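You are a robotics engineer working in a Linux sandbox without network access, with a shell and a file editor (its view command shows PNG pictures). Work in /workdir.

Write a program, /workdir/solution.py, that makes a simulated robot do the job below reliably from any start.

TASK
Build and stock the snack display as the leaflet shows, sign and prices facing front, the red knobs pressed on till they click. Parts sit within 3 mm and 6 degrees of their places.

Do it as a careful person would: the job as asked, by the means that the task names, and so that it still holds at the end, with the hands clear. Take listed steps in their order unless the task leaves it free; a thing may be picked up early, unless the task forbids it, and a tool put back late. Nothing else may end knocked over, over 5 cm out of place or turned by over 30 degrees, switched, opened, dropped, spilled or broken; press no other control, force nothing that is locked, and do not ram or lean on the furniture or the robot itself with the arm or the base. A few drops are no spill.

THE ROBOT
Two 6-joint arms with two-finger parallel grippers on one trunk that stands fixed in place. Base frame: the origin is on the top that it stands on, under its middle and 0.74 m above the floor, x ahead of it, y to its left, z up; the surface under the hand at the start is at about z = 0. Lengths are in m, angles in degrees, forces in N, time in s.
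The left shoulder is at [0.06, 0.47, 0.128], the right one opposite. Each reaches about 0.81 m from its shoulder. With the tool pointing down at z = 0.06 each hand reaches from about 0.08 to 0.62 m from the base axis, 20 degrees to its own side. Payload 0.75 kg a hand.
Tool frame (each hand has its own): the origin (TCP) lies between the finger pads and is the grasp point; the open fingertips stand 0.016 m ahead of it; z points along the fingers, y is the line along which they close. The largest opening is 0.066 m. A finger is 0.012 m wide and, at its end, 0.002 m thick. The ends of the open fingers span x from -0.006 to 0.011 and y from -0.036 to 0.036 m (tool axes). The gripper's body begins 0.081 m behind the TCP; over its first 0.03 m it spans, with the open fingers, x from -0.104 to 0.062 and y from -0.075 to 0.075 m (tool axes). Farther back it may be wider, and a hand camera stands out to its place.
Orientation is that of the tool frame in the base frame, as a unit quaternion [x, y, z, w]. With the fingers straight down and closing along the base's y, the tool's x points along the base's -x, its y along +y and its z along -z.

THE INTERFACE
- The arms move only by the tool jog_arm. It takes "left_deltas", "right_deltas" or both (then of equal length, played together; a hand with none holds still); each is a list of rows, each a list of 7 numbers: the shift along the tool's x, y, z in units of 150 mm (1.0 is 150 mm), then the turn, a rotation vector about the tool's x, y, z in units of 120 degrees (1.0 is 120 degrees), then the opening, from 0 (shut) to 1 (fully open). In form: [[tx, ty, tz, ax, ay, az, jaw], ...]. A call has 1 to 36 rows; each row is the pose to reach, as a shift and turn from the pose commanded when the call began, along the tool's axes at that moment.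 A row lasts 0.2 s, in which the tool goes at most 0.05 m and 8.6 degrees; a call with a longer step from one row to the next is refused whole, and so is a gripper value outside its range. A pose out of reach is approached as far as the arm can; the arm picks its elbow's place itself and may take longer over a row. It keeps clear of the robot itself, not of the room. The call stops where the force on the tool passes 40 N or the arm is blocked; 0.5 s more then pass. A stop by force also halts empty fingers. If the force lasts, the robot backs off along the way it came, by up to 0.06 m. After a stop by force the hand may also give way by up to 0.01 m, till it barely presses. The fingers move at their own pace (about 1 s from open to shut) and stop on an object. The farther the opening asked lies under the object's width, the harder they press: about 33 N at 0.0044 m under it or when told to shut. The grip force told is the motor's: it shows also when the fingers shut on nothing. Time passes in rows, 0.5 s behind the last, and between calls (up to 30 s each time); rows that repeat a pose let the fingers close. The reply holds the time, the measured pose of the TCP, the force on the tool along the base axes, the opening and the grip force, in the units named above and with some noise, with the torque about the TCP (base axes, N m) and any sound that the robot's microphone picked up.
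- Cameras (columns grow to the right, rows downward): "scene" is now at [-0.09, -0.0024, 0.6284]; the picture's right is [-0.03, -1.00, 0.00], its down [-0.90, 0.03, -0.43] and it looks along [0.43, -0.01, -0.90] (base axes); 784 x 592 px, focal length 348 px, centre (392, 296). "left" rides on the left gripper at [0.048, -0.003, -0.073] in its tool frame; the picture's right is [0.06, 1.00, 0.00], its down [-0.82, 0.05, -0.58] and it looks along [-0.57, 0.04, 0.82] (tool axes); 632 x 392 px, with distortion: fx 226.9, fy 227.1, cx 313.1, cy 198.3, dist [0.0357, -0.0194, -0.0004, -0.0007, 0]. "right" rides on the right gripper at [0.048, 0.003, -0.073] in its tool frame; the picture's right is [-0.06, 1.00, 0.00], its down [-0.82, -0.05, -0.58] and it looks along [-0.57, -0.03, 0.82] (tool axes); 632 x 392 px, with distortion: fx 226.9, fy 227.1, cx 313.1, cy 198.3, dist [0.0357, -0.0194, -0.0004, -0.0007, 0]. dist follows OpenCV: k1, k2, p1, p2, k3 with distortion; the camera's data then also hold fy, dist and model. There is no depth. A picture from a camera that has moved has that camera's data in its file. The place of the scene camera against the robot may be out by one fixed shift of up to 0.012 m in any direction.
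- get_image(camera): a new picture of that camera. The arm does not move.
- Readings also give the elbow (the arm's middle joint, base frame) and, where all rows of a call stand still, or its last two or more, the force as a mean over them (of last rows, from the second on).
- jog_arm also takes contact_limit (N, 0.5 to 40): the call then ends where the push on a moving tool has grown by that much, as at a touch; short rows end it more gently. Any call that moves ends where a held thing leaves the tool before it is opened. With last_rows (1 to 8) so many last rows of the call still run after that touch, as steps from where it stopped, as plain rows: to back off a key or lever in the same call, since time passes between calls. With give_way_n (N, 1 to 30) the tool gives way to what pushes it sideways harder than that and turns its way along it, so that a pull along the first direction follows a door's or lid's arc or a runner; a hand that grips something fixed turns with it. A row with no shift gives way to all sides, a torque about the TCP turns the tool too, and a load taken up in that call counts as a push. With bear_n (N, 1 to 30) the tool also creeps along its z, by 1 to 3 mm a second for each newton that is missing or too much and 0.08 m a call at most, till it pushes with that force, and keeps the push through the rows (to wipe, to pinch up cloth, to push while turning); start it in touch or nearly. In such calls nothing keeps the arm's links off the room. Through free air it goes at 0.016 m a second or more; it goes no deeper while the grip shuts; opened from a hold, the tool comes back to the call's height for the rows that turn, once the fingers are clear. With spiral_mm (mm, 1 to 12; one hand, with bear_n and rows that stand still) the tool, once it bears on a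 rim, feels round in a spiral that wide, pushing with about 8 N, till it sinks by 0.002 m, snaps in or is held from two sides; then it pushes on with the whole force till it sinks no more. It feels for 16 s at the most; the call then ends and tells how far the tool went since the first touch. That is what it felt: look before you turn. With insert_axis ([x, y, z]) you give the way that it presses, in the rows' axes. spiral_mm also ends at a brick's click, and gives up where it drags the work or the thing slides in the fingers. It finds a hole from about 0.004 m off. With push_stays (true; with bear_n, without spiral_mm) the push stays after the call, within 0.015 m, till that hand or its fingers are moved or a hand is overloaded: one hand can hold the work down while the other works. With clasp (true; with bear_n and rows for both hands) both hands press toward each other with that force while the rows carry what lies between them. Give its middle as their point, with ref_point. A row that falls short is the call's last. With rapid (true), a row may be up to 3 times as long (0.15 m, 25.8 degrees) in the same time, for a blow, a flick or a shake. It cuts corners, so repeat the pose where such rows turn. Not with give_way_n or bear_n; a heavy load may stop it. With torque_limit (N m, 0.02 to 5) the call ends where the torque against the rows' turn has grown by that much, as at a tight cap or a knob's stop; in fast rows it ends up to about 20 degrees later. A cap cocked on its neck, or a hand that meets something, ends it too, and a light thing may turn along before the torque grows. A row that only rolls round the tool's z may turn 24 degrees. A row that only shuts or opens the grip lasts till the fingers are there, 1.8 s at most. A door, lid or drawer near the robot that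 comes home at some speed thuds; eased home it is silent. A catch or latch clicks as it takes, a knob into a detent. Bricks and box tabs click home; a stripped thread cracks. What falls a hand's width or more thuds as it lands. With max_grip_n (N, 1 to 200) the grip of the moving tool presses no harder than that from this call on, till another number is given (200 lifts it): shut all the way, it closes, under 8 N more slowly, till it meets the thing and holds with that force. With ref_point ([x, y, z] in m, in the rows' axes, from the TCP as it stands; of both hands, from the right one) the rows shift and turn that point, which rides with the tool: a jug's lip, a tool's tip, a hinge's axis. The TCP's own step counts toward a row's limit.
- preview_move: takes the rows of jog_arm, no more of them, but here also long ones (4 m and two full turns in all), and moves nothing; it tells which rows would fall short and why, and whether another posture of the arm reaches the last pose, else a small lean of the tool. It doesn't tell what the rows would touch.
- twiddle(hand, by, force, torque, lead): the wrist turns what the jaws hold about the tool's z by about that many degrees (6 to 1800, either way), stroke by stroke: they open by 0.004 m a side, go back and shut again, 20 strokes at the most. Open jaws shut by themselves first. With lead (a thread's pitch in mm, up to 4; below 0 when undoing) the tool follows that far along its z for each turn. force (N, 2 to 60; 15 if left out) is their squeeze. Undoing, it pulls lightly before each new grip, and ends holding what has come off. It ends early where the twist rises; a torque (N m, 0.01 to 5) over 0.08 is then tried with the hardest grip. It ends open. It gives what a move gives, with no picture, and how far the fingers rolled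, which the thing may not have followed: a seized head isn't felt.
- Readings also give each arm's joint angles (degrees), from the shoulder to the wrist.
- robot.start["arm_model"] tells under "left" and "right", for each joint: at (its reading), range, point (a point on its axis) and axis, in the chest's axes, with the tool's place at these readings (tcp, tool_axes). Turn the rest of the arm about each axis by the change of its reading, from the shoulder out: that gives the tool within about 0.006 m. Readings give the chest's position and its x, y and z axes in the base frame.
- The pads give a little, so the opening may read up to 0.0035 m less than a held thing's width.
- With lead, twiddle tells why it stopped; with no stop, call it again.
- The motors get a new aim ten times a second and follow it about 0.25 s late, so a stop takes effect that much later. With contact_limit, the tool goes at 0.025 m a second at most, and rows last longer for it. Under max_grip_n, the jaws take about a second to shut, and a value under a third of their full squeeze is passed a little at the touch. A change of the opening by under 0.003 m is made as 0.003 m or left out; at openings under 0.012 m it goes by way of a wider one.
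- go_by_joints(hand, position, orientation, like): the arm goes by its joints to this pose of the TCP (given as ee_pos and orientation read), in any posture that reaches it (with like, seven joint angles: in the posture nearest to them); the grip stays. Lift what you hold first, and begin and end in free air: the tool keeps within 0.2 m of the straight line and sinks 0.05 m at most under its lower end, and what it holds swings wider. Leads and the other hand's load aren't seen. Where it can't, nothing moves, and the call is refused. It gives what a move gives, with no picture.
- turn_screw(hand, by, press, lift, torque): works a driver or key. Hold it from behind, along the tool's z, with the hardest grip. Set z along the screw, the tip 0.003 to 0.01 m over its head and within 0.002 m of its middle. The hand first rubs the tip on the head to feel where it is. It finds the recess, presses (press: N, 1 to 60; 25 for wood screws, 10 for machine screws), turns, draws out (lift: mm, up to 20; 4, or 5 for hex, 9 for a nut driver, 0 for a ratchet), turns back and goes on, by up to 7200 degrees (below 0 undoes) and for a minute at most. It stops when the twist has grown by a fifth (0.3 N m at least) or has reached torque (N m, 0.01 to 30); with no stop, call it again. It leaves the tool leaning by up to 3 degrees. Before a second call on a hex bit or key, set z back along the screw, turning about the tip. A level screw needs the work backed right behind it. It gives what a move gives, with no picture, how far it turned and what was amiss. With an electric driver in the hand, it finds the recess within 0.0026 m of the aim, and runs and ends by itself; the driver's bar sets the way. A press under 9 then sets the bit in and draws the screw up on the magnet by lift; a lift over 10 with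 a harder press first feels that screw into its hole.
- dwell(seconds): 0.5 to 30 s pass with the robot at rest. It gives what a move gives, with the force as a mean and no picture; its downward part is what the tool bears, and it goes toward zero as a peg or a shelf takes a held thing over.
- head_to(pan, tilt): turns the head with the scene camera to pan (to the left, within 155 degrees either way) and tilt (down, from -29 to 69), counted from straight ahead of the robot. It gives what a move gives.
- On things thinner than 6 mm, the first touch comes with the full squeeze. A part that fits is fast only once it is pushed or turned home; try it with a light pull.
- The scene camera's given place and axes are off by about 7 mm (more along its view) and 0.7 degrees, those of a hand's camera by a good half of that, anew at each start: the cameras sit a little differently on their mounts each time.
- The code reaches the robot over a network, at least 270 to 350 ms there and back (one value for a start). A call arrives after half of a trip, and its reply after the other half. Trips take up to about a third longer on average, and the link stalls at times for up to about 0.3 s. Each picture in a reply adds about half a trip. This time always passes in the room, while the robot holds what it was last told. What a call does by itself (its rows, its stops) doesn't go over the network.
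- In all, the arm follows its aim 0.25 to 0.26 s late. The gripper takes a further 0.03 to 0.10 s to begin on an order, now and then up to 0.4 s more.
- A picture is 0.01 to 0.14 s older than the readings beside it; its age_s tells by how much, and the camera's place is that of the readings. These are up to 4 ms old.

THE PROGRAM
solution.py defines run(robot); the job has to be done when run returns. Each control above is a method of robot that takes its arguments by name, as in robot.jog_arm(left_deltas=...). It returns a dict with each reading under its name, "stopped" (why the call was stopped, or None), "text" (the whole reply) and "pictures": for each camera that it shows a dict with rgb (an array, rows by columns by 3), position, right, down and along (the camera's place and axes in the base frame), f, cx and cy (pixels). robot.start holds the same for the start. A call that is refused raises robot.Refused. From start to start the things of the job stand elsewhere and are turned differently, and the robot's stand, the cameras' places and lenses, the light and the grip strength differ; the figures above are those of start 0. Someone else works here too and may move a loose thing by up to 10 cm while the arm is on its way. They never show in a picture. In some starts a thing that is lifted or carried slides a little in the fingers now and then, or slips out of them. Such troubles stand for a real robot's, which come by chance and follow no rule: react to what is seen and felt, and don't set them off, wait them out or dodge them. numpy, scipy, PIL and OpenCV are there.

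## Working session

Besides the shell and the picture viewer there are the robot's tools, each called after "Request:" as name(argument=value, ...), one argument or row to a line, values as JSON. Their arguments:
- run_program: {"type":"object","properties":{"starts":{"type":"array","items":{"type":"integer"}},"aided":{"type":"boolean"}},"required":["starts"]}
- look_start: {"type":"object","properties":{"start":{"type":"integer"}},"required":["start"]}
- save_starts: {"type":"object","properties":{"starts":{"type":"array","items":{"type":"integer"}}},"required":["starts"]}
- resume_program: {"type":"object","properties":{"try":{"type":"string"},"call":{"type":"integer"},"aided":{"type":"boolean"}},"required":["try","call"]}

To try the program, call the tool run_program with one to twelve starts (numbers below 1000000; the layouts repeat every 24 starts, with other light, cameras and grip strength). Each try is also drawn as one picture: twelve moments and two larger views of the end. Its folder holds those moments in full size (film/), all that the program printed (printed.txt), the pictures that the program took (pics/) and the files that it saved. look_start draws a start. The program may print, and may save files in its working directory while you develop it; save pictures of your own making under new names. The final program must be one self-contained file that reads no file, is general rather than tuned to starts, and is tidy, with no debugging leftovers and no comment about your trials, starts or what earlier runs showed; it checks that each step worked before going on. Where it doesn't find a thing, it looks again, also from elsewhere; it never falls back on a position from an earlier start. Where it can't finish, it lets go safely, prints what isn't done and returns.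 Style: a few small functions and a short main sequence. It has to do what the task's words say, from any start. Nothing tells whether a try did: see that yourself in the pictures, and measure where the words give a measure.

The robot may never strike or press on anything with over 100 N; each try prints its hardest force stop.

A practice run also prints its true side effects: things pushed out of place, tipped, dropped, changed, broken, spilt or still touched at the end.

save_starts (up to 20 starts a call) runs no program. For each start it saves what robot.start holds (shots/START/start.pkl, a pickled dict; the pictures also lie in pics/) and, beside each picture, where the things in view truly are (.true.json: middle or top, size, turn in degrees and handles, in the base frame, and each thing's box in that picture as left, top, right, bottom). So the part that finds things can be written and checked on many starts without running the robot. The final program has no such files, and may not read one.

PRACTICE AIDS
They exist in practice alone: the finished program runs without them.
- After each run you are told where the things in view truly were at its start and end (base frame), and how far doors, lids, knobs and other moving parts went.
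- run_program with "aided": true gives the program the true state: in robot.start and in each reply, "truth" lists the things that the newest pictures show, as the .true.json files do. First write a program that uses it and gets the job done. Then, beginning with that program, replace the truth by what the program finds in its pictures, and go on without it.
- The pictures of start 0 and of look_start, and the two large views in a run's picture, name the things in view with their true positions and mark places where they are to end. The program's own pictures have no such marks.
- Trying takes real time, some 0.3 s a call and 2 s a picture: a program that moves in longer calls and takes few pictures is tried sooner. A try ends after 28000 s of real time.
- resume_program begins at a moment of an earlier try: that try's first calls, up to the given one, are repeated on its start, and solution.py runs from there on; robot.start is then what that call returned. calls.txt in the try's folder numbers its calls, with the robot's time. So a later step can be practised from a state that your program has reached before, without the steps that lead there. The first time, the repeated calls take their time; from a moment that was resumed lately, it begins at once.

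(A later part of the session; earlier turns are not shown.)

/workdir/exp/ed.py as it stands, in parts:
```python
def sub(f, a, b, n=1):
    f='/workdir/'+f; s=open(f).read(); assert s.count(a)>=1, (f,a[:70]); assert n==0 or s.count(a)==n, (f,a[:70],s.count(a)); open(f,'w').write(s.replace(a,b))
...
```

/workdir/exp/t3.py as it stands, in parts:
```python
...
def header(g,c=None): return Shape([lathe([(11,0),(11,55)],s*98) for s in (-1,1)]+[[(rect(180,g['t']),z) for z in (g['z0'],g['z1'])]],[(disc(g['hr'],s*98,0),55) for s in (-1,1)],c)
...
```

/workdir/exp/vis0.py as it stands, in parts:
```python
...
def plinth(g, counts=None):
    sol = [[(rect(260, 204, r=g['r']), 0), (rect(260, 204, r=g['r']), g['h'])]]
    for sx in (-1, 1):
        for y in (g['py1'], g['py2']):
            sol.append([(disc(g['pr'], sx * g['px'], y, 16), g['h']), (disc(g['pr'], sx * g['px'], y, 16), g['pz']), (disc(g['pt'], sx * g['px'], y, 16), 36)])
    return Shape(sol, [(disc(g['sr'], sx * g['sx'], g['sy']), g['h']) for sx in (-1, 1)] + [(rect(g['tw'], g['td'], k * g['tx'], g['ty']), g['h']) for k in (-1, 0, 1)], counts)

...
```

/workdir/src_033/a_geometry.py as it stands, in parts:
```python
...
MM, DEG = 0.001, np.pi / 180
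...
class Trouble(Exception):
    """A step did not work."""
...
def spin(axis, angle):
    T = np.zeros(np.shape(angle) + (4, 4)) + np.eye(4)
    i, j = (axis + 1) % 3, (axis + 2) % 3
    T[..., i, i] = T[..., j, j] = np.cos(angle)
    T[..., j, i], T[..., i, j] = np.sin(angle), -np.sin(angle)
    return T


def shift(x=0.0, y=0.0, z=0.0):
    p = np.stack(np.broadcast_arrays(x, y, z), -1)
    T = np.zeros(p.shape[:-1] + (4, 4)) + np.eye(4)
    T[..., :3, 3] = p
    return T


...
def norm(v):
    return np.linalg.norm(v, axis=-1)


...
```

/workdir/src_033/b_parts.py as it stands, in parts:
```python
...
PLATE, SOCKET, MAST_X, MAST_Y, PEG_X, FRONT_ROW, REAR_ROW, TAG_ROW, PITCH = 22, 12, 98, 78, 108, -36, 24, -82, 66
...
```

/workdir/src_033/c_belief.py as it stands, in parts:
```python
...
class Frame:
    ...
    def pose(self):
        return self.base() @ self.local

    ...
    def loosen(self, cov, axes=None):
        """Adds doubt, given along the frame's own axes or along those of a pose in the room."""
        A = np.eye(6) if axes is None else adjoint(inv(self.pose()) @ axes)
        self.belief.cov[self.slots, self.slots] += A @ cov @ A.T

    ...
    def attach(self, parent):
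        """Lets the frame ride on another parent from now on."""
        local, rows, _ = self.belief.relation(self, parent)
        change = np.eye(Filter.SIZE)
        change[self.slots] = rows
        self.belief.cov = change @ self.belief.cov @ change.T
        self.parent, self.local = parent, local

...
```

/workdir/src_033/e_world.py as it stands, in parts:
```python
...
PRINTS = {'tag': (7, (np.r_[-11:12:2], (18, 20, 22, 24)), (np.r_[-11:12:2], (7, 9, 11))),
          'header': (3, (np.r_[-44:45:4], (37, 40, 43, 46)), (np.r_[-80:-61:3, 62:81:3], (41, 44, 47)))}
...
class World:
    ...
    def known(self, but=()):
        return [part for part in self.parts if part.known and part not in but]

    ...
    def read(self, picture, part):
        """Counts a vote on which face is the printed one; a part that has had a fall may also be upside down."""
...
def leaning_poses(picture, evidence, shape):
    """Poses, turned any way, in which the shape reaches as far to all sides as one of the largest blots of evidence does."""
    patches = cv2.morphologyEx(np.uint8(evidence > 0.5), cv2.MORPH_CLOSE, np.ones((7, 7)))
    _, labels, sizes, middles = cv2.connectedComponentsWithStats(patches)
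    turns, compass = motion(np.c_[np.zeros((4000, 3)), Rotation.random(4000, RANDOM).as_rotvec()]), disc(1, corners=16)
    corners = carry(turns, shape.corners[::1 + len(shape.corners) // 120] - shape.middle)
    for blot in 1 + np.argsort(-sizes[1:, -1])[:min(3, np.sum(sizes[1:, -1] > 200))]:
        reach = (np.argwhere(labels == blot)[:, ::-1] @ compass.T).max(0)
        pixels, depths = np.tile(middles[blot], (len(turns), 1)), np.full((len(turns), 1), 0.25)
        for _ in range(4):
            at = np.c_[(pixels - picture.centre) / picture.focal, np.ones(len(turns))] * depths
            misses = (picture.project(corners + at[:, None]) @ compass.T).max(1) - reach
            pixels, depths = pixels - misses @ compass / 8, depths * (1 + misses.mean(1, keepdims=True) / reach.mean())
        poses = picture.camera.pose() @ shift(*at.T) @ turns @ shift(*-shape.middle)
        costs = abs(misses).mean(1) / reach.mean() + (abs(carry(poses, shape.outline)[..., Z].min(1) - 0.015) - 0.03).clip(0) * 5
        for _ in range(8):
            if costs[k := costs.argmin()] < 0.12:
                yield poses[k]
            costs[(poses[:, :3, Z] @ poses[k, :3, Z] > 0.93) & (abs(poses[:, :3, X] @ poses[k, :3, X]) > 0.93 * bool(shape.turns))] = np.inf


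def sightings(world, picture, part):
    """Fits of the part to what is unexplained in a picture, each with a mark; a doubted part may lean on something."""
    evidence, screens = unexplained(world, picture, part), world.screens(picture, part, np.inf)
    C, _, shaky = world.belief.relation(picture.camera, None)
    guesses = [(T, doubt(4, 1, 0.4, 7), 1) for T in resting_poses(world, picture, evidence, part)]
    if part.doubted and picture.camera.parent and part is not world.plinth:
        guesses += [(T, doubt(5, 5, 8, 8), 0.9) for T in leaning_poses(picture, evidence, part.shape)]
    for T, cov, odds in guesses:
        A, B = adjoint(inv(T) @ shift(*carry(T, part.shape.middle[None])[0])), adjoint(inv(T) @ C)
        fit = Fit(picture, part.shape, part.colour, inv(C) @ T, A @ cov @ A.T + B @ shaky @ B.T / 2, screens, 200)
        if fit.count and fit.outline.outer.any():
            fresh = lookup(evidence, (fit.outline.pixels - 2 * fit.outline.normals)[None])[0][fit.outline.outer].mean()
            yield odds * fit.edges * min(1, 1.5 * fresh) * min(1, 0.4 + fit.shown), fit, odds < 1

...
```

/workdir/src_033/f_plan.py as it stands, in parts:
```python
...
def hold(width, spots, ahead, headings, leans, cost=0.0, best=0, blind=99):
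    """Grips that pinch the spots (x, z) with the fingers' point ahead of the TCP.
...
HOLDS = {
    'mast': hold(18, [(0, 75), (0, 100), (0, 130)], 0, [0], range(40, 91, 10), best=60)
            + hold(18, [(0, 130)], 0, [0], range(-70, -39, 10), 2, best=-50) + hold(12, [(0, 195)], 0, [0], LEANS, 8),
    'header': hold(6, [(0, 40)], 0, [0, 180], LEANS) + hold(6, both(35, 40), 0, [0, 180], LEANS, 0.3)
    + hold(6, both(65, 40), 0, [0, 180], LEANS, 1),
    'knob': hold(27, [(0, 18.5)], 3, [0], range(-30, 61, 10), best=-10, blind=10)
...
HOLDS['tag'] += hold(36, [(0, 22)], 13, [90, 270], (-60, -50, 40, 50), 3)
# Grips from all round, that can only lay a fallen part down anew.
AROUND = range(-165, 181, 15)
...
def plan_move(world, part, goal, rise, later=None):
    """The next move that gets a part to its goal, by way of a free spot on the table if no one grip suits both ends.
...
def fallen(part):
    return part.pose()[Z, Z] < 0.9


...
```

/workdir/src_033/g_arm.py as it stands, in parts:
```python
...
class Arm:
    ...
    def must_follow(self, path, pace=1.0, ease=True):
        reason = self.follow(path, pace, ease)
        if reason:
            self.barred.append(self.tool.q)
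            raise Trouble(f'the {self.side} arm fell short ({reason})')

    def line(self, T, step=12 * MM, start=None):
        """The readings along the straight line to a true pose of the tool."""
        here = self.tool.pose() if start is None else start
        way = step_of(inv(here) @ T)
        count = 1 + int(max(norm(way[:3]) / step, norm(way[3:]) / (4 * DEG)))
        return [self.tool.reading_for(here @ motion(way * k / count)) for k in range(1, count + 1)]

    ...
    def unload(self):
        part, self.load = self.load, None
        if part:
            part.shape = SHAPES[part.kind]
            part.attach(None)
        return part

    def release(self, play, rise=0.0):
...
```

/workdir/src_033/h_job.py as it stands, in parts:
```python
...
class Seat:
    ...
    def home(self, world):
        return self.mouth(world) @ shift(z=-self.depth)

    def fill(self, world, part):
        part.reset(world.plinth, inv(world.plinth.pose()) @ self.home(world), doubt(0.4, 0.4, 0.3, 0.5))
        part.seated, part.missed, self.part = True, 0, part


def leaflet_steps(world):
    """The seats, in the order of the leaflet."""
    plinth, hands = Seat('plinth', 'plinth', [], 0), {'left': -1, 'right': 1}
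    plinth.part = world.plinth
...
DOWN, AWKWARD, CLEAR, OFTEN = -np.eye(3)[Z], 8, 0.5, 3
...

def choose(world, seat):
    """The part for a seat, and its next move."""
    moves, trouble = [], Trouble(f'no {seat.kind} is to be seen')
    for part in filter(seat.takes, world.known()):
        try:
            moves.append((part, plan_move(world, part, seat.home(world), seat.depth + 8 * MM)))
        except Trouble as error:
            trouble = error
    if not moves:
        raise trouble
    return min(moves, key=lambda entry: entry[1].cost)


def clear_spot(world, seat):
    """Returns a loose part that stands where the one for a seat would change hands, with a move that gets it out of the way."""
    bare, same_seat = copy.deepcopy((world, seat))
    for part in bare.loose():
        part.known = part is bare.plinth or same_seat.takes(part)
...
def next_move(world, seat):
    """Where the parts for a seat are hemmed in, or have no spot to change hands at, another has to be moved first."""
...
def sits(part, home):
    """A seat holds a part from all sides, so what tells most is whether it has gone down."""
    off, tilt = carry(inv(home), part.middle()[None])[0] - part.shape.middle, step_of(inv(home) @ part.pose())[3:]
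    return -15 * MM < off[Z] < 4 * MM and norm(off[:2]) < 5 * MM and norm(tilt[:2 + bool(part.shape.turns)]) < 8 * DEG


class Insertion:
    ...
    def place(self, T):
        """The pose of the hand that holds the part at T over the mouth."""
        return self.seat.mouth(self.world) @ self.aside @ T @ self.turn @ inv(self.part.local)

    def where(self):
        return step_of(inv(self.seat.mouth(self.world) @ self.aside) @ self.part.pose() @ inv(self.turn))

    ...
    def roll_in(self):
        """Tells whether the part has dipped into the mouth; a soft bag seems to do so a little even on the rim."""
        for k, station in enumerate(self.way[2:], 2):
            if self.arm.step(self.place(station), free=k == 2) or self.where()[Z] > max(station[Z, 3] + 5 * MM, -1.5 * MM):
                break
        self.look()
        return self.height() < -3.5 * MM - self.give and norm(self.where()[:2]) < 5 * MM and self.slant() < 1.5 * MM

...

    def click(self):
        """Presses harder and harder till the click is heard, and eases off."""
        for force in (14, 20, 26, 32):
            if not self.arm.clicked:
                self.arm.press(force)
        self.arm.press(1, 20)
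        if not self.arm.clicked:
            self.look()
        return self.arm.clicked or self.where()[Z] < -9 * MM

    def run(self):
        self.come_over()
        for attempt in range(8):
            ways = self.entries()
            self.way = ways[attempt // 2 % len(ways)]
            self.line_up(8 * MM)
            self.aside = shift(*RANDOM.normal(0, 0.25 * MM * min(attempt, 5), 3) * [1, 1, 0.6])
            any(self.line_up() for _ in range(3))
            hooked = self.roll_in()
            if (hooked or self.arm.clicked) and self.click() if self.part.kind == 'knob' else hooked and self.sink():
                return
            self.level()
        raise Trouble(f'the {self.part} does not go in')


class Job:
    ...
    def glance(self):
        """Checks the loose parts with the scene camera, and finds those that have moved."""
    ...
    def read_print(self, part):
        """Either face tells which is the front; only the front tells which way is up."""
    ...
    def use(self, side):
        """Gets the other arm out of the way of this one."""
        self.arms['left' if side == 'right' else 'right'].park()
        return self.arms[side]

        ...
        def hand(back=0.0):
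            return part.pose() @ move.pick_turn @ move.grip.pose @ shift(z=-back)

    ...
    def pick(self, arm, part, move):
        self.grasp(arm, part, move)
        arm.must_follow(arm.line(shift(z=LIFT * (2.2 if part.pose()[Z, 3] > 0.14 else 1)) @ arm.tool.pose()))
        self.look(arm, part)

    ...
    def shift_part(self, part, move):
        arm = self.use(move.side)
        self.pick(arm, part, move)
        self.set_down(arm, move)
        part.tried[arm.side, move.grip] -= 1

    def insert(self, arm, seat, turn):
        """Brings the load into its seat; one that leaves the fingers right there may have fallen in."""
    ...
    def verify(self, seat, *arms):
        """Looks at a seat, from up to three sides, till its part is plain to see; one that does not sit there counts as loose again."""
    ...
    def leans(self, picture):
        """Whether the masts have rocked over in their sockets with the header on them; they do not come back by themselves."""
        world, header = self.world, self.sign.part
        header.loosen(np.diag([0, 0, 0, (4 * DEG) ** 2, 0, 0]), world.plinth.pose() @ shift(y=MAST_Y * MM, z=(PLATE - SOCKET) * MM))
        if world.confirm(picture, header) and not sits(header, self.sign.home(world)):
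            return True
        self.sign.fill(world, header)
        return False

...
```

```bash
cd /workdir && cat dev/only.py; python - <<'P'
exec(open('/workdir/exp/ed.py').read())
sub(H, "for force in (14, 20, 26, 32):", "for force in (14, 20, 26):")
sub(H, "return self.arm.clicked or self.where()[Z] < -9 * MM", "return self.arm.clicked or (self.where()[Z] < -9 * MM and norm(self.where()[:2]) < 3 * MM)")
sub(H, """    def click(self):
""", '''    def check_bearers(self):
        """A failed try may have drawn a bearer along. The part then rises upright, so that nothing stays hanging in it."""
        picture = self.job.glance()
        gone = [bearer for bearer in self.supports[1:] if bearer.missed > 1]
        if gone or (self.part.kind == 'knob' and self.job.leans(picture)):
            for bearer in gone:
                bearer.missed = OFTEN
            upright = self.place(shift(z=15 * MM))
            self.arm.must_follow(self.arm.line(upright) + self.arm.line(shift(z=60 * MM) @ upright, start=upright), 0.5)
            raise Trouble(f'what is to bear the {self.part} has moved')

    def click(self):
''')
sub(H, """            hooked = self.roll_in()
""", """            if any(attempt or bearer.missed > 1 for bearer in self.supports[1:]):
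                self.check_bearers()
            hooked = self.roll_in()
""")
sub(H, """        header.loosen(np.diag([0, 0, 0, (4 * DEG) ** 2, 0, 0]), world.plinth.pose() @ shift(y=MAST_Y * MM, z=(PLATE - SOCKET) * MM))
""", """        sockets = world.plinth.pose() @ shift(y=MAST_Y * MM, z=(PLATE - SOCKET) * MM)
        header.loosen(np.diag(np.square(np.r_[0, 0, 0, 4, 2, 2] * DEG)), sockets)
""")
sub(F, """# Grips from all round,""", """# A header that lies flat is taken by its long edges, and goes on the masts from a level hand.
HOLDS['header'] += [(shift(z=27.5 * MM) @ spin(X, face * DEG) @ T, width, cost) for face in (-90, 90)
                    for T, width, cost in hold(55, [(0, 0)], 9, [0, 180], range(-45, 46, 15), 12)]
# Grips from all round,""")
sub(H, """def choose(world, seat):
""", '''def plan_seating(world, part, seat):
    """A fallen header cannot be stood up on the table; if need be it goes on the masts back to front, to be gripped anew there."""
    try:
        return plan_move(world, part, seat.home(world), seat.depth + 8 * MM)
    except Trouble:
        if part.kind != 'header' or not fallen(part):
            raise
    move = plan_move(world, part, seat.home(world) @ spin(Z, np.pi), seat.depth + 8 * MM)
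    if move.spot is None:
        move.put_turn = spin(Z, np.pi) @ move.put_turn
    return move


def choose(world, seat):
''')
sub(H, "moves.append((part, plan_move(world, part, seat.home(world), seat.depth + 8 * MM)))", "moves.append((part, plan_seating(world, part, seat)))")
sub(H, """        part.seated, part.missed, self.part = True, 0, part
""", """        part.seated, part.missed, self.part = True, 0, part

    def vacate(self):
        self.part.attach(None)
        self.part.seated, self.part = False, None
""")
sub(H, """            part.attach(None)
            part.seated, part.doubted, seat.part = False, True, None
""", """            seat.vacate()
            part.doubted = True
""")
sub(H, """        for part in filter(seat.takes, world.known()):
            if seat.kind != 'knob' and not part.doubted and sits(part, seat.home(world)):
                seat.fill(world, part)
                return self.verify(seat)
        for _ in range(8):
            if seat.kind in PRINTS:
                self.read_print(next(filter(seat.takes, world.known())))
            part, move = next_move(world, seat)
            if move.spot is None:
                arm = self.use(move.side)
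                self.pick(arm, part, move)
                return self.insert(arm, seat, move.put_turn)
            self.shift_part(part, move)
""", """        for _ in range(8):
            for part in filter(seat.takes, world.known()):
                if seat.kind in PRINTS:
                    self.read_print(part)
                if seat.kind != 'knob' and not part.doubted and sits(part, seat.home(world)):
                    seat.fill(world, part)
                    return self.verify(seat)
            part, move = next_move(world, seat)
            if move.spot is not None:
                self.shift_part(part, move)
                continue
            arm, unsure = self.use(move.side), part.kind == 'header' and fallen(part)
            self.pick(arm, part, move)
            self.insert(arm, seat, move.put_turn)
            if not unsure:
                return None
            seat.vacate()
            part.print_votes, part.maybe_inverted = 0.0, True
""")
P
grep -n "def turn" -A12 src/c_belief.py; grep -n "def attach" -A12 src/c_belief.py;  grep -n "def reset" -A12 src/c_belief.py; cat exp/mock.py | head -120
```

```text
ONLY = dict(line.strip().split(':') for line in open('/workdir/dev/ONLY')) if os.path.exists('/workdir/dev/ONLY') else {}
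def only_build(self):
    kinds = ONLY.get(os.getcwd().split('start')[-1], ONLY.get('*', '')).split()
    for seat in self.seats:
        if not seat.part and (any(k in seat.name for k in kinds) or not kinds):
            self.persist(self.install, seat, tries=3)
Job.build = only_build
77:    def turn(self, T):
78-        """Names the frame's axes anew, as the part's symmetry allows."""
79-        change = np.eye(Filter.SIZE)
80-        change[self.slots, self.slots] = adjoint(inv(T))
81-        self.local, self.belief.cov = self.local @ T, change @ self.belief.cov @ change.T
82-
83-    def attach(self, parent):
84-        """Lets the frame ride on another parent from now on."""
85-        local, rows, _ = self.belief.relation(self, parent)
86-        change = np.eye(Filter.SIZE)
87-        change[self.slots] = rows
88-        self.belief.cov = change @ self.belief.cov @ change.T
89-        self.parent, self.local = parent, local
83:    def attach(self, parent):
84-        """Lets the frame ride on another parent from now on."""
85-        local, rows, _ = self.belief.relation(self, parent)
86-        change = np.eye(Filter.SIZE)
87-        change[self.slots] = rows
88-        self.belief.cov = change @ self.belief.cov @ change.T
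89-        self.parent, self.local = parent, local
90-
91-    def pin(self, viewer, target, cov):
92-        """Takes in that the frame stands at the target pose on viewer, within cov."""
93-        T, rows, _ = self.belief.relation(self, viewer)
94-        information = np.linalg.inv(cov)
95-        self.belief.update(rows, information, information @ step_of(inv(T) @ target))
72:    def reset(self, parent, local, cov, axes=None):
73-        self.parent, self.local = parent, local
74-        self.fade(0)
75-        self.loosen(cov, axes)
76-
77-    def turn(self, T):
78-        """Names the frame's axes anew, as the part's symmetry allows."""
79-        change = np.eye(Filter.SIZE)
80-        change[self.slots, self.slots] = adjoint(inv(T))
81-        self.local, self.belief.cov = self.local @ T, change @ self.belief.cov @ change.T
82-
83-    def attach(self, parent):
84-        """Lets the frame ride on another parent from now on."""
"""python exp/mock.py LAYOUT [seed]: runs solution.py on a crude kinematic stand-in"""
import sys,pickle,os,time
exec(compile(open(os.environ.get('SOL','/workdir/solution.py')).read(),'solution.py','exec'))
np.set_printoptions(suppress=True,linewidth=200,precision=2)
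RGB={'black':(70,70,72),'yellow':(225,185,20),'white':(235,235,230),'pink':(215,75,120),'green':(50,150,50),'blue':(35,85,175),'red':(190,25,22),'tan':(205,170,100)}
EV={k:[int(x) for x in os.environ.get(k.upper(),'').split()] for k in ('drop','move')}
class Mock:
    grabs=0
    class Refused(Exception): pass
    def __init__(s,n,seed=0):
        s.rng=r=np.random.default_rng(seed+n); L=pickle.load(open('/workdir/exp/layouts.pkl','rb'))[n]; st=pickle.load(open(f'/workdir/shots/{n}/start.pkl','rb'))
        s.T=[T.copy() for T in L['poses']]; s.leaf=L['leaf']; s.data=st['pictures']; s.t=0; s.calls=s.pics=0; s.warn=set(); s.shapes=[SHAPES[k] for k,_ in KIT]
        s.q={h:joints_in(st,h) for h in SIDES}; s.cmd={h:forward(h,s.q[h]) for h in SIDES}; s.w=dict.fromkeys(SIDES,0.066); s.held=dict.fromkeys(SIDES)
        s.off={h:r.normal(0,1.1*DEG,6) for h in SIDES}; s.h=np.array([0.15,.9,0.5,0.3,0.33,0.15])*DEG*r.uniform(.85,1.15,6)
        s.nom={h:inv(s.cmd[h])@pose_of_picture(s.data[h]) for h in SIDES}; s.scene=pose_of_picture(s.data['scene'])
        s.err={c:motion(r.normal(0,[.002]*3+[.003]*3)*(2 if c=='scene' else 1)) for c in s.data}
        s.start=dict(s.reply(),pictures={c:s.render(c) for c in s.data})
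    def true(s,h): return forward(h,s.q[h]+s.off[h])
    def reply(s,stopped=None):
        r=dict(stopped=stopped,text='',time=round(s.t,1))
        for h in SIDES:
            T=forward(h,s.q[h]); r.update({h+'_ee_pos':T[:3,3].round(4).tolist(),h+'_orientation':Rotation.from_matrix(T[:3,:3]).as_quat().round(3).tolist(),h+'_width':s.w[h],h+'_contact_force':[0,0,0],h+'_finger_force':0})
        return r
    def render(s,c):
        d=dict(s.data[c]); d.pop('dist',0); C0=s.scene if c=='scene' else forward(c,s.q[c])@s.nom[c]; C=(s.scene if c=='scene' else s.true(c)@s.nom[c])@s.err[c]; M=inv(C)
        d.update(position=C0[:3,3],right=C0[:3,0],down=C0[:3,1],along=C0[:3,2]); H,W=d['rgb'].shape[:2]; im=np.zeros((2*H,2*W,3),'u1')+np.array([178,130,85],'u1')
        def poly(P,col):
            P=carry(M,P); Q=[]
            for a,b in zip(P,np.roll(P,-1,0)):
                if a[2]>.01: Q.append(a)
                if (a[2]>.01)!=(b[2]>.01): Q.append(a+(b-a)*(.01-a[2])/(b[2]-a[2]))
            if len(Q)>2: Q=np.array(Q); cv2.fillConvexPoly(im,(((d['f']*Q[:,:2]/Q[:,2:]+[d['cx'],d['cy']])*2+.5).clip(-9000,9000)*16).astype('i4'),[float(x) for x in col],8,4)
        a,b=s.leaf; n=np.cross([0,0,1],unit(b-a))*.13+[0,0,.27]; poly(np.array([a,b,b+n,a+n]),(230,230,228))
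        items=[(k,T,S,RGB[KIT[k][1]]) for k,(T,S) in enumerate(zip(s.T,s.shapes))]; faces=[]
        if c!='scene': items.append((-1,s.true(c),fingers(s.w[c]),(30,30,32)))
        for k,T,S,col in items:
            eye=(inv(T)@C)[:3,3]; kind=KIT[k][0] if k>=0 else ''
            for j,(P,V) in enumerate(zip(S.planes,S.hulls)):
                dist=9 if kind=='plinth' and j==0 else 1+norm(carry(T,V.mean(0)[None])[0]-C[:3,3])-.3*T[2,3]+.1*(kind=='shelf')-(k<0)-1.5*(kind=='bag' and any(v and v[0]==k for v in s.held.values()))
                for p in P[P[:,:3]@eye>P[:,3]]:
                    v=V[abs(V@p[:3]-p[3])<3e-6]
                    if len(v)<3: continue
                    u=v-v.mean(0); v=v[np.argsort(np.arctan2(np.cross(u[0],u)@p[:3],u@u[0]))]
                    faces.append((dist,carry(T,v),np.array(RGB['tan'] if kind=='plinth' and j else col)*(.78+.22*(T[:3,:3]@p[:3])@[-.4,.3,.86])))
                if j==0:
                    rims={'plinth':[(disc(12.5,x,78),22) for x in (-98,98)]+[(rect(37,15,x,-82),22) for x in (-66,0,66)],'shelf':[(disc(4.4,x),24) for x in (-108,108)]+[(rect(53,27,x),24) for x in (-66,0,66)]}.get(kind,[])
                    faces+=[(dist-1e-6,carry(T,np.c_[r,np.full(len(r),z)]*MM),np.array(col)*.55) for r,z in rims if eye[2]>z*MM]
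                if (kind,j) in (('tag',0),('header',2)) and eye[1]<-.007:
                    x,y,z=(12,-7,(16,29)) if kind=='tag' else (50,-3,(36,47)); faces.append((dist-1e-6,carry(T,np.array([[-x,y,z[0]],[x,y,z[0]],[x,y,z[1]],[-x,y,z[1]]])*MM),(240,240,240) if kind=='tag' else (200,30,30)))
        for _,P,col in sorted(faces,key=lambda f:-f[0]): poly(P,col)
        d['rgb']=np.clip(cv2.GaussianBlur(cv2.resize(im,(W,H),interpolation=cv2.INTER_AREA),(0,0),.7)+s.rng.normal(0,2,(H,W,3)),0,255).astype('u1'); return d
    def get_image(s,camera): s.t+=.5; s.pics+=1; return dict(pictures={camera:s.render(camera)})
    def head_to(s,pan,tilt):
        s.scene=shift(-.08,0,.64)@spin(Z,pan*DEG)@pose(Rotation.from_matrix([[0,0,1],[-1,0,0],[0,-1,0]]),(0,0,0))@spin(X,-tilt*DEG); return s.reply()
    def preview_move(s,**k): return dict(text='every row is in reach',stopped=None)
    def dwell(s,seconds): return s.reply()
    def free(s,k,R,r):
        room=Room([(np.eye(4),b) for b in BODY_BLOCKS]+[(T,b) for j,(T,S) in enumerate(zip(s.T,s.shapes)) if j!=k and T[2,3]<.005+.02*(k>0) for b in S.blocks])
        while True:
            T=shift(*s.T[k][:2,3]+s.rng.normal(0,r,2))@R
            if room.gaps(carry(T,s.shapes[k].outline)).min()>.01: return T
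    def check(s,h):
        k=s.held[h] and s.held[h][0]; m,r=arm_balls(h,s.q[h]+s.off[h],s.w[h])
        for j,(T,S) in enumerate(zip(s.T,s.shapes)):
            if j!=k and norm(T[:3,3]-m[0])<.45:
                g=Room([(T,b) for b in S.blocks]).gaps(m)-r
                if g.min()<-.003 and not (KIT[j][0] in('shelf','bag') and g[PALM].min()>0 and norm((inv(T)@s.true(h))[1:2,3])<.016) and (j,k) not in s.warn: s.warn.add((j,k)); print('   MOCK:',s.calls+s.pics,'arm',h,'ball',g.argmin(),'hits',KIT[j],round(g.min()*1e3,1))
    def jog_arm(s,left_deltas=None,right_deltas=None,**o):
        h='left' if left_deltas else 'right'; rows=np.array(left_deltas or right_deltas); s.calls+=1; s.t+=.9+.2*len(rows)
        P=s.cmd[h]@motion(rows[:,:6]*([.15]*3+[120*DEG]*3)); D=step_of(inv(np.array([s.cmd[h],*P[:-1]]))@P)
        if len(rows)>36 or norm(D[:,:3]).max()>.05 or norm(D[:,3:]).max()>8.6*DEG or not 0<=rows[:,6].min()<=rows[:,6].max()<=1: raise s.Refused('rows')
        z=None
        if s.held[h]:
            k=s.held[h][0]; kind=KIT[k][0]; U=s.T[k]; r=(inv(s.T[0])@U)[:3,3]/MM
            z=0 if abs(r[0])>130 or abs(r[1])>102 else dict(mast=10,header=151,knob=208,riser=22,shelf=22 if r[1]<0 else 62,bag=30 if r[1]<0 else 70,tag=10)[kind]
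        if 'bear_n' in o and kind=='knob': s.T[k]=shift(z=z*MM-U[2,3])@U; s.held[h]=(k,inv(s.true(h))@s.T[k],s.held[h][2]); return dict(s.reply(),heard='snap')
        if 'bear_n' in o:
            s.q[h]=inverse(h,shift(z=z*MM-U[2,3])@forward(h,s.q[h])); s.cmd[h]=forward(h,s.q[h]); s.T[k]=s.true(h)@s.held[h][1]; return s.reply()
        if abs(rows[:,:6]).max()>1e-9: P=P@motion(s.rng.normal(0,[.0003]*3+[.002]*3))
        for T,row in zip(P,rows):
            a=inverse(h,T)
            if not np.isfinite(a).all() or a[0]>76.3*DEG+s.h[0]: s.cmd[h]=forward(h,s.q[h]); return dict(s.reply(),**{h+' hand out of reach':1})
            s.cmd[h]=T; s.q[h]=np.clip(s.q[h],a-s.h,a+s.h); w=row[6]*.066; E=s.true(h)
            if s.held[h]:
                k,G,wd=s.held[h]; s.T[k]=E@G
                if w>wd:
                    s.held[h]=None; U=s.T[k]
                    if abs(U[2,3]-z*MM)<.008: s.T[k]=shift(*U[:2,3],z*MM)@spin(Z,np.arctan2(U[1,0],U[0,0]))
                elif s.grabs in EV['drop'] and s.T[k][2,3]>.06:
                    EV['drop'].remove(s.grabs); s.held[h]=None; R=RESTING[KIT[k][0]]; s.T[k]=s.free(k,spin(Z,s.rng.uniform(0,6.3))@lay(s.shapes[k],R[s.rng.integers(len(R))]),.06); s.w[h]=0; print('   MOCK: dropped',KIT[k],s.T[k][:3,3],s.T[k][2,:3]); return s.reply('the held thing left the tool')
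            elif w<s.w[h]-.002:
                for k,U in enumerate(s.T):
                    if k and norm(U[:3,3]-E[:3,3])<.25:
                        for G,wd in [(g.pose,g.width) for g in GRIPS[KIT[k][0]]]:
                            d=step_of(inv(U@ALIKE[KIT[k][0]]@G)@E); ok=(norm(d[:,:3])<.006)&(norm(d[:,3:])<9*DEG)
                            if ok.any() and w<wd<s.w[h]+.001: s.held[h]=(k,inv(E)@U,wd)
                s.grabs+=bool(s.held[h])
            for k in list(EV['move']):
                if k>=0 and norm(s.T[k][:3,3]-E[:3,3])<.2 and s.t>100 and not s.held[h] or k<0 and s.grabs==-k and s.held[h]:
                    EV['move'].remove(k); k=max(k,0); R=s.T[k].copy(); R[:2,3]=0; N=s.free(k,R,.05)@inv(s.T[k]); print('   MOCK: moved',KIT[k],N[:3,3])
                    for j in [j for j in range(len(s.T)) if j==k or (k==0 and s.T[j][2,3]>.005 and not any(v and v[0]==j for v in s.held.values()))]: s.T[j]=N@s.T[j]
            s.w[h]=s.held[h][2]-.001 if s.held[h] else w; s.check(h)
            if 'contact_limit' in o and z is not None and s.T[k][2,3]<z*MM: s.cmd[h]=forward(h,s.q[h]); return s.reply('contact')
        return s.reply()
if __name__=='__main__':
    m=Mock(int(sys.argv[1]),int(sys.argv[2]) if len(sys.argv)>2 else 0); D=os.environ.get('D','/tmp/mock'); os.system(f'rm -rf {D}; mkdir -p {D}'); os.chdir(D); t0=time.time(); run(m)
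    print('MOCK sim %.0f s, %d calls, %d pictures, cpu %.0f s'%(m.t,m.calls,m.pics,time.time()-t0))
    print(*[f'{KIT[k][0]}{((inv(m.T[0])@T)[:3,3]*1000).round(1).tolist()}' for k,T in enumerate(m.T) if k and norm((inv(m.T[0])@T)[:2,3])<.14])
```

```bash
cd /workdir && ls . src dev exp | head -150 && wc -l src/*.py && diff -r src_033 src
```

```text
.:
build.sh
dev
exp
leaf.py
pics
runs
shots
solution.py
src
src_019
src_020
src_022
src_027
src_028
src_030
src_032
src_033
start0
v

dev:
KEEP
log.py
only.py
selfcol.py
steep.py
steps.py

exp:
bags.py
base.py
bun.py
col.pkl
col.py
col2.py
dd.py
det.py
dyn.py
e1.py
e2.py
e3.py
e4.py
e5.py
ed.py
ends.py
face.py
face2.py
face3.py
face4.py
find.py
fing.py
first.py
gain.py
h2.py
h3.py
ih.py
ins.py
k2.py
keep.npz
keep.py
keep2.py
keep3.py
knob96.py
l2.py
l3.py
lay.py
layouts.pkl
layouts_new.pkl
leaf.py
lean.py
lean96.py
lg.sh
lib.py
lying.py
missed.py
mklay.py
mock.py
pics.py
pl.pkl
plan.py
regain.py
rep.py
rid.py
ro.py
s1.py
s2.py
s3.py
s4.py
sc.py
sc2.py
sc3.py
sc4.py
self.py
sheet.py
solution_033.py
st.py
sum.py
sunk.py
t.py
t1.py
t10.py
t11.py
t12.py
t13.py
t2.py
t3.py
t4.py
t5.py
t6.py
t7.py
t8.py
t9.py
tint.py
trk.py
v50.py
vis0.py
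vs.py
wall.py
why.py
wide.py
z.py
z2.py
zb.py

src:
a_geometry.py
b_parts.py
c_belief.py
d_vision.py
e_world.py
f_plan.py
g_arm.py
h_job.py
   142 src/a_geometry.py
   124 src/b_parts.py
   166 src/c_belief.py
   244 src/d_vision.py
   410 src/e_world.py
   456 src/f_plan.py
   193 src/g_arm.py
   586 src/h_job.py
  2321 total
diff -r src_033/f_plan.py src/f_plan.py
53a54,56
> # A header that lies flat is taken by its long edges, and goes on the masts from a level hand.
> HOLDS['header'] += [(shift(z=27.5 * MM) @ spin(X, face * DEG) @ T, width, cost) for face in (-90, 90)
>                     for T, width, cost in hold(55, [(0, 0)], 9, [0, 180], range(-45, 46, 15), 12)]
diff -r src_033/h_job.py src/h_job.py
33a34,37
>     def vacate(self):
>         self.part.attach(None)
>         self.part.seated, self.part = False, None
> 
54a59,71
> def plan_seating(world, part, seat):
>     """A fallen header cannot be stood up on the table; if need be it goes on the masts back to front, to be gripped anew there."""
>     try:
>         return plan_move(world, part, seat.home(world), seat.depth + 8 * MM)
>     except Trouble:
>         if part.kind != 'header' or not fallen(part):
>             raise
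>     move = plan_move(world, part, seat.home(world) @ spin(Z, np.pi), seat.depth + 8 * MM)
>     if move.spot is None:
>         move.put_turn = spin(Z, np.pi) @ move.put_turn
>     return move
> 
> 
60c77
<             moves.append((part, plan_move(world, part, seat.home(world), seat.depth + 8 * MM)))
---
>             moves.append((part, plan_seating(world, part, seat)))
204a222,232
>     def check_bearers(self):
>         """A failed try may have drawn a bearer along. The part then rises upright, so that nothing stays hanging in it."""
>         picture = self.job.glance()
>         gone = [bearer for bearer in self.supports[1:] if bearer.missed > 1]
>         if gone or (self.part.kind == 'knob' and self.job.leans(picture)):
>             for bearer in gone:
>                 bearer.missed = OFTEN
>             upright = self.place(shift(z=15 * MM))
>             self.arm.must_follow(self.arm.line(upright) + self.arm.line(shift(z=60 * MM) @ upright, start=upright), 0.5)
>             raise Trouble(f'what is to bear the {self.part} has moved')
> 
207c235
<         for force in (14, 20, 26, 32):
---
>         for force in (14, 20, 26):
213c241
<         return self.arm.clicked or self.where()[Z] < -9 * MM
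---
>         return self.arm.clicked or (self.where()[Z] < -9 * MM and norm(self.where()[:2]) < 3 * MM)
222a251,252
>             if any(attempt or bearer.missed > 1 for bearer in self.supports[1:]):
>                 self.check_bearers()
419,420c449,450
<             part.attach(None)
<             part.seated, part.doubted, seat.part = False, True, None
---
>             seat.vacate()
>             part.doubted = True
434c464,465
<         header.loosen(np.diag([0, 0, 0, (4 * DEG) ** 2, 0, 0]), world.plinth.pose() @ shift(y=MAST_Y * MM, z=(PLATE - SOCKET) * MM))
---
>         sockets = world.plinth.pose() @ shift(y=MAST_Y * MM, z=(PLATE - SOCKET) * MM)
>         header.loosen(np.diag(np.square(np.r_[0, 0, 0, 4, 2, 2] * DEG)), sockets)
474,477d504
<         for part in filter(seat.takes, world.known()):
<             if seat.kind != 'knob' and not part.doubted and sits(part, seat.home(world)):
<                 seat.fill(world, part)
<                 return self.verify(seat)
479,480c506,511
<             if seat.kind in PRINTS:
<                 self.read_print(next(filter(seat.takes, world.known())))
---
>             for part in filter(seat.takes, world.known()):
>                 if seat.kind in PRINTS:
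>                     self.read_print(part)
>                 if seat.kind != 'knob' and not part.doubted and sits(part, seat.home(world)):
>                     seat.fill(world, part)
>                     return self.verify(seat)
482,486c513,522
<             if move.spot is None:
<                 arm = self.use(move.side)
<                 self.pick(arm, part, move)
<                 return self.insert(arm, seat, move.put_turn)
<             self.shift_part(part, move)
---
>             if move.spot is not None:
>                 self.shift_part(part, move)
>                 continue
>             arm, unsure = self.use(move.side), part.kind == 'header' and fallen(part)
>             self.pick(arm, part, move)
>             self.insert(arm, seat, move.put_turn)
>             if not unsure:
>                 return None
>             seat.vacate()
>             part.print_votes, part.maybe_inverted = 0.0, True
```

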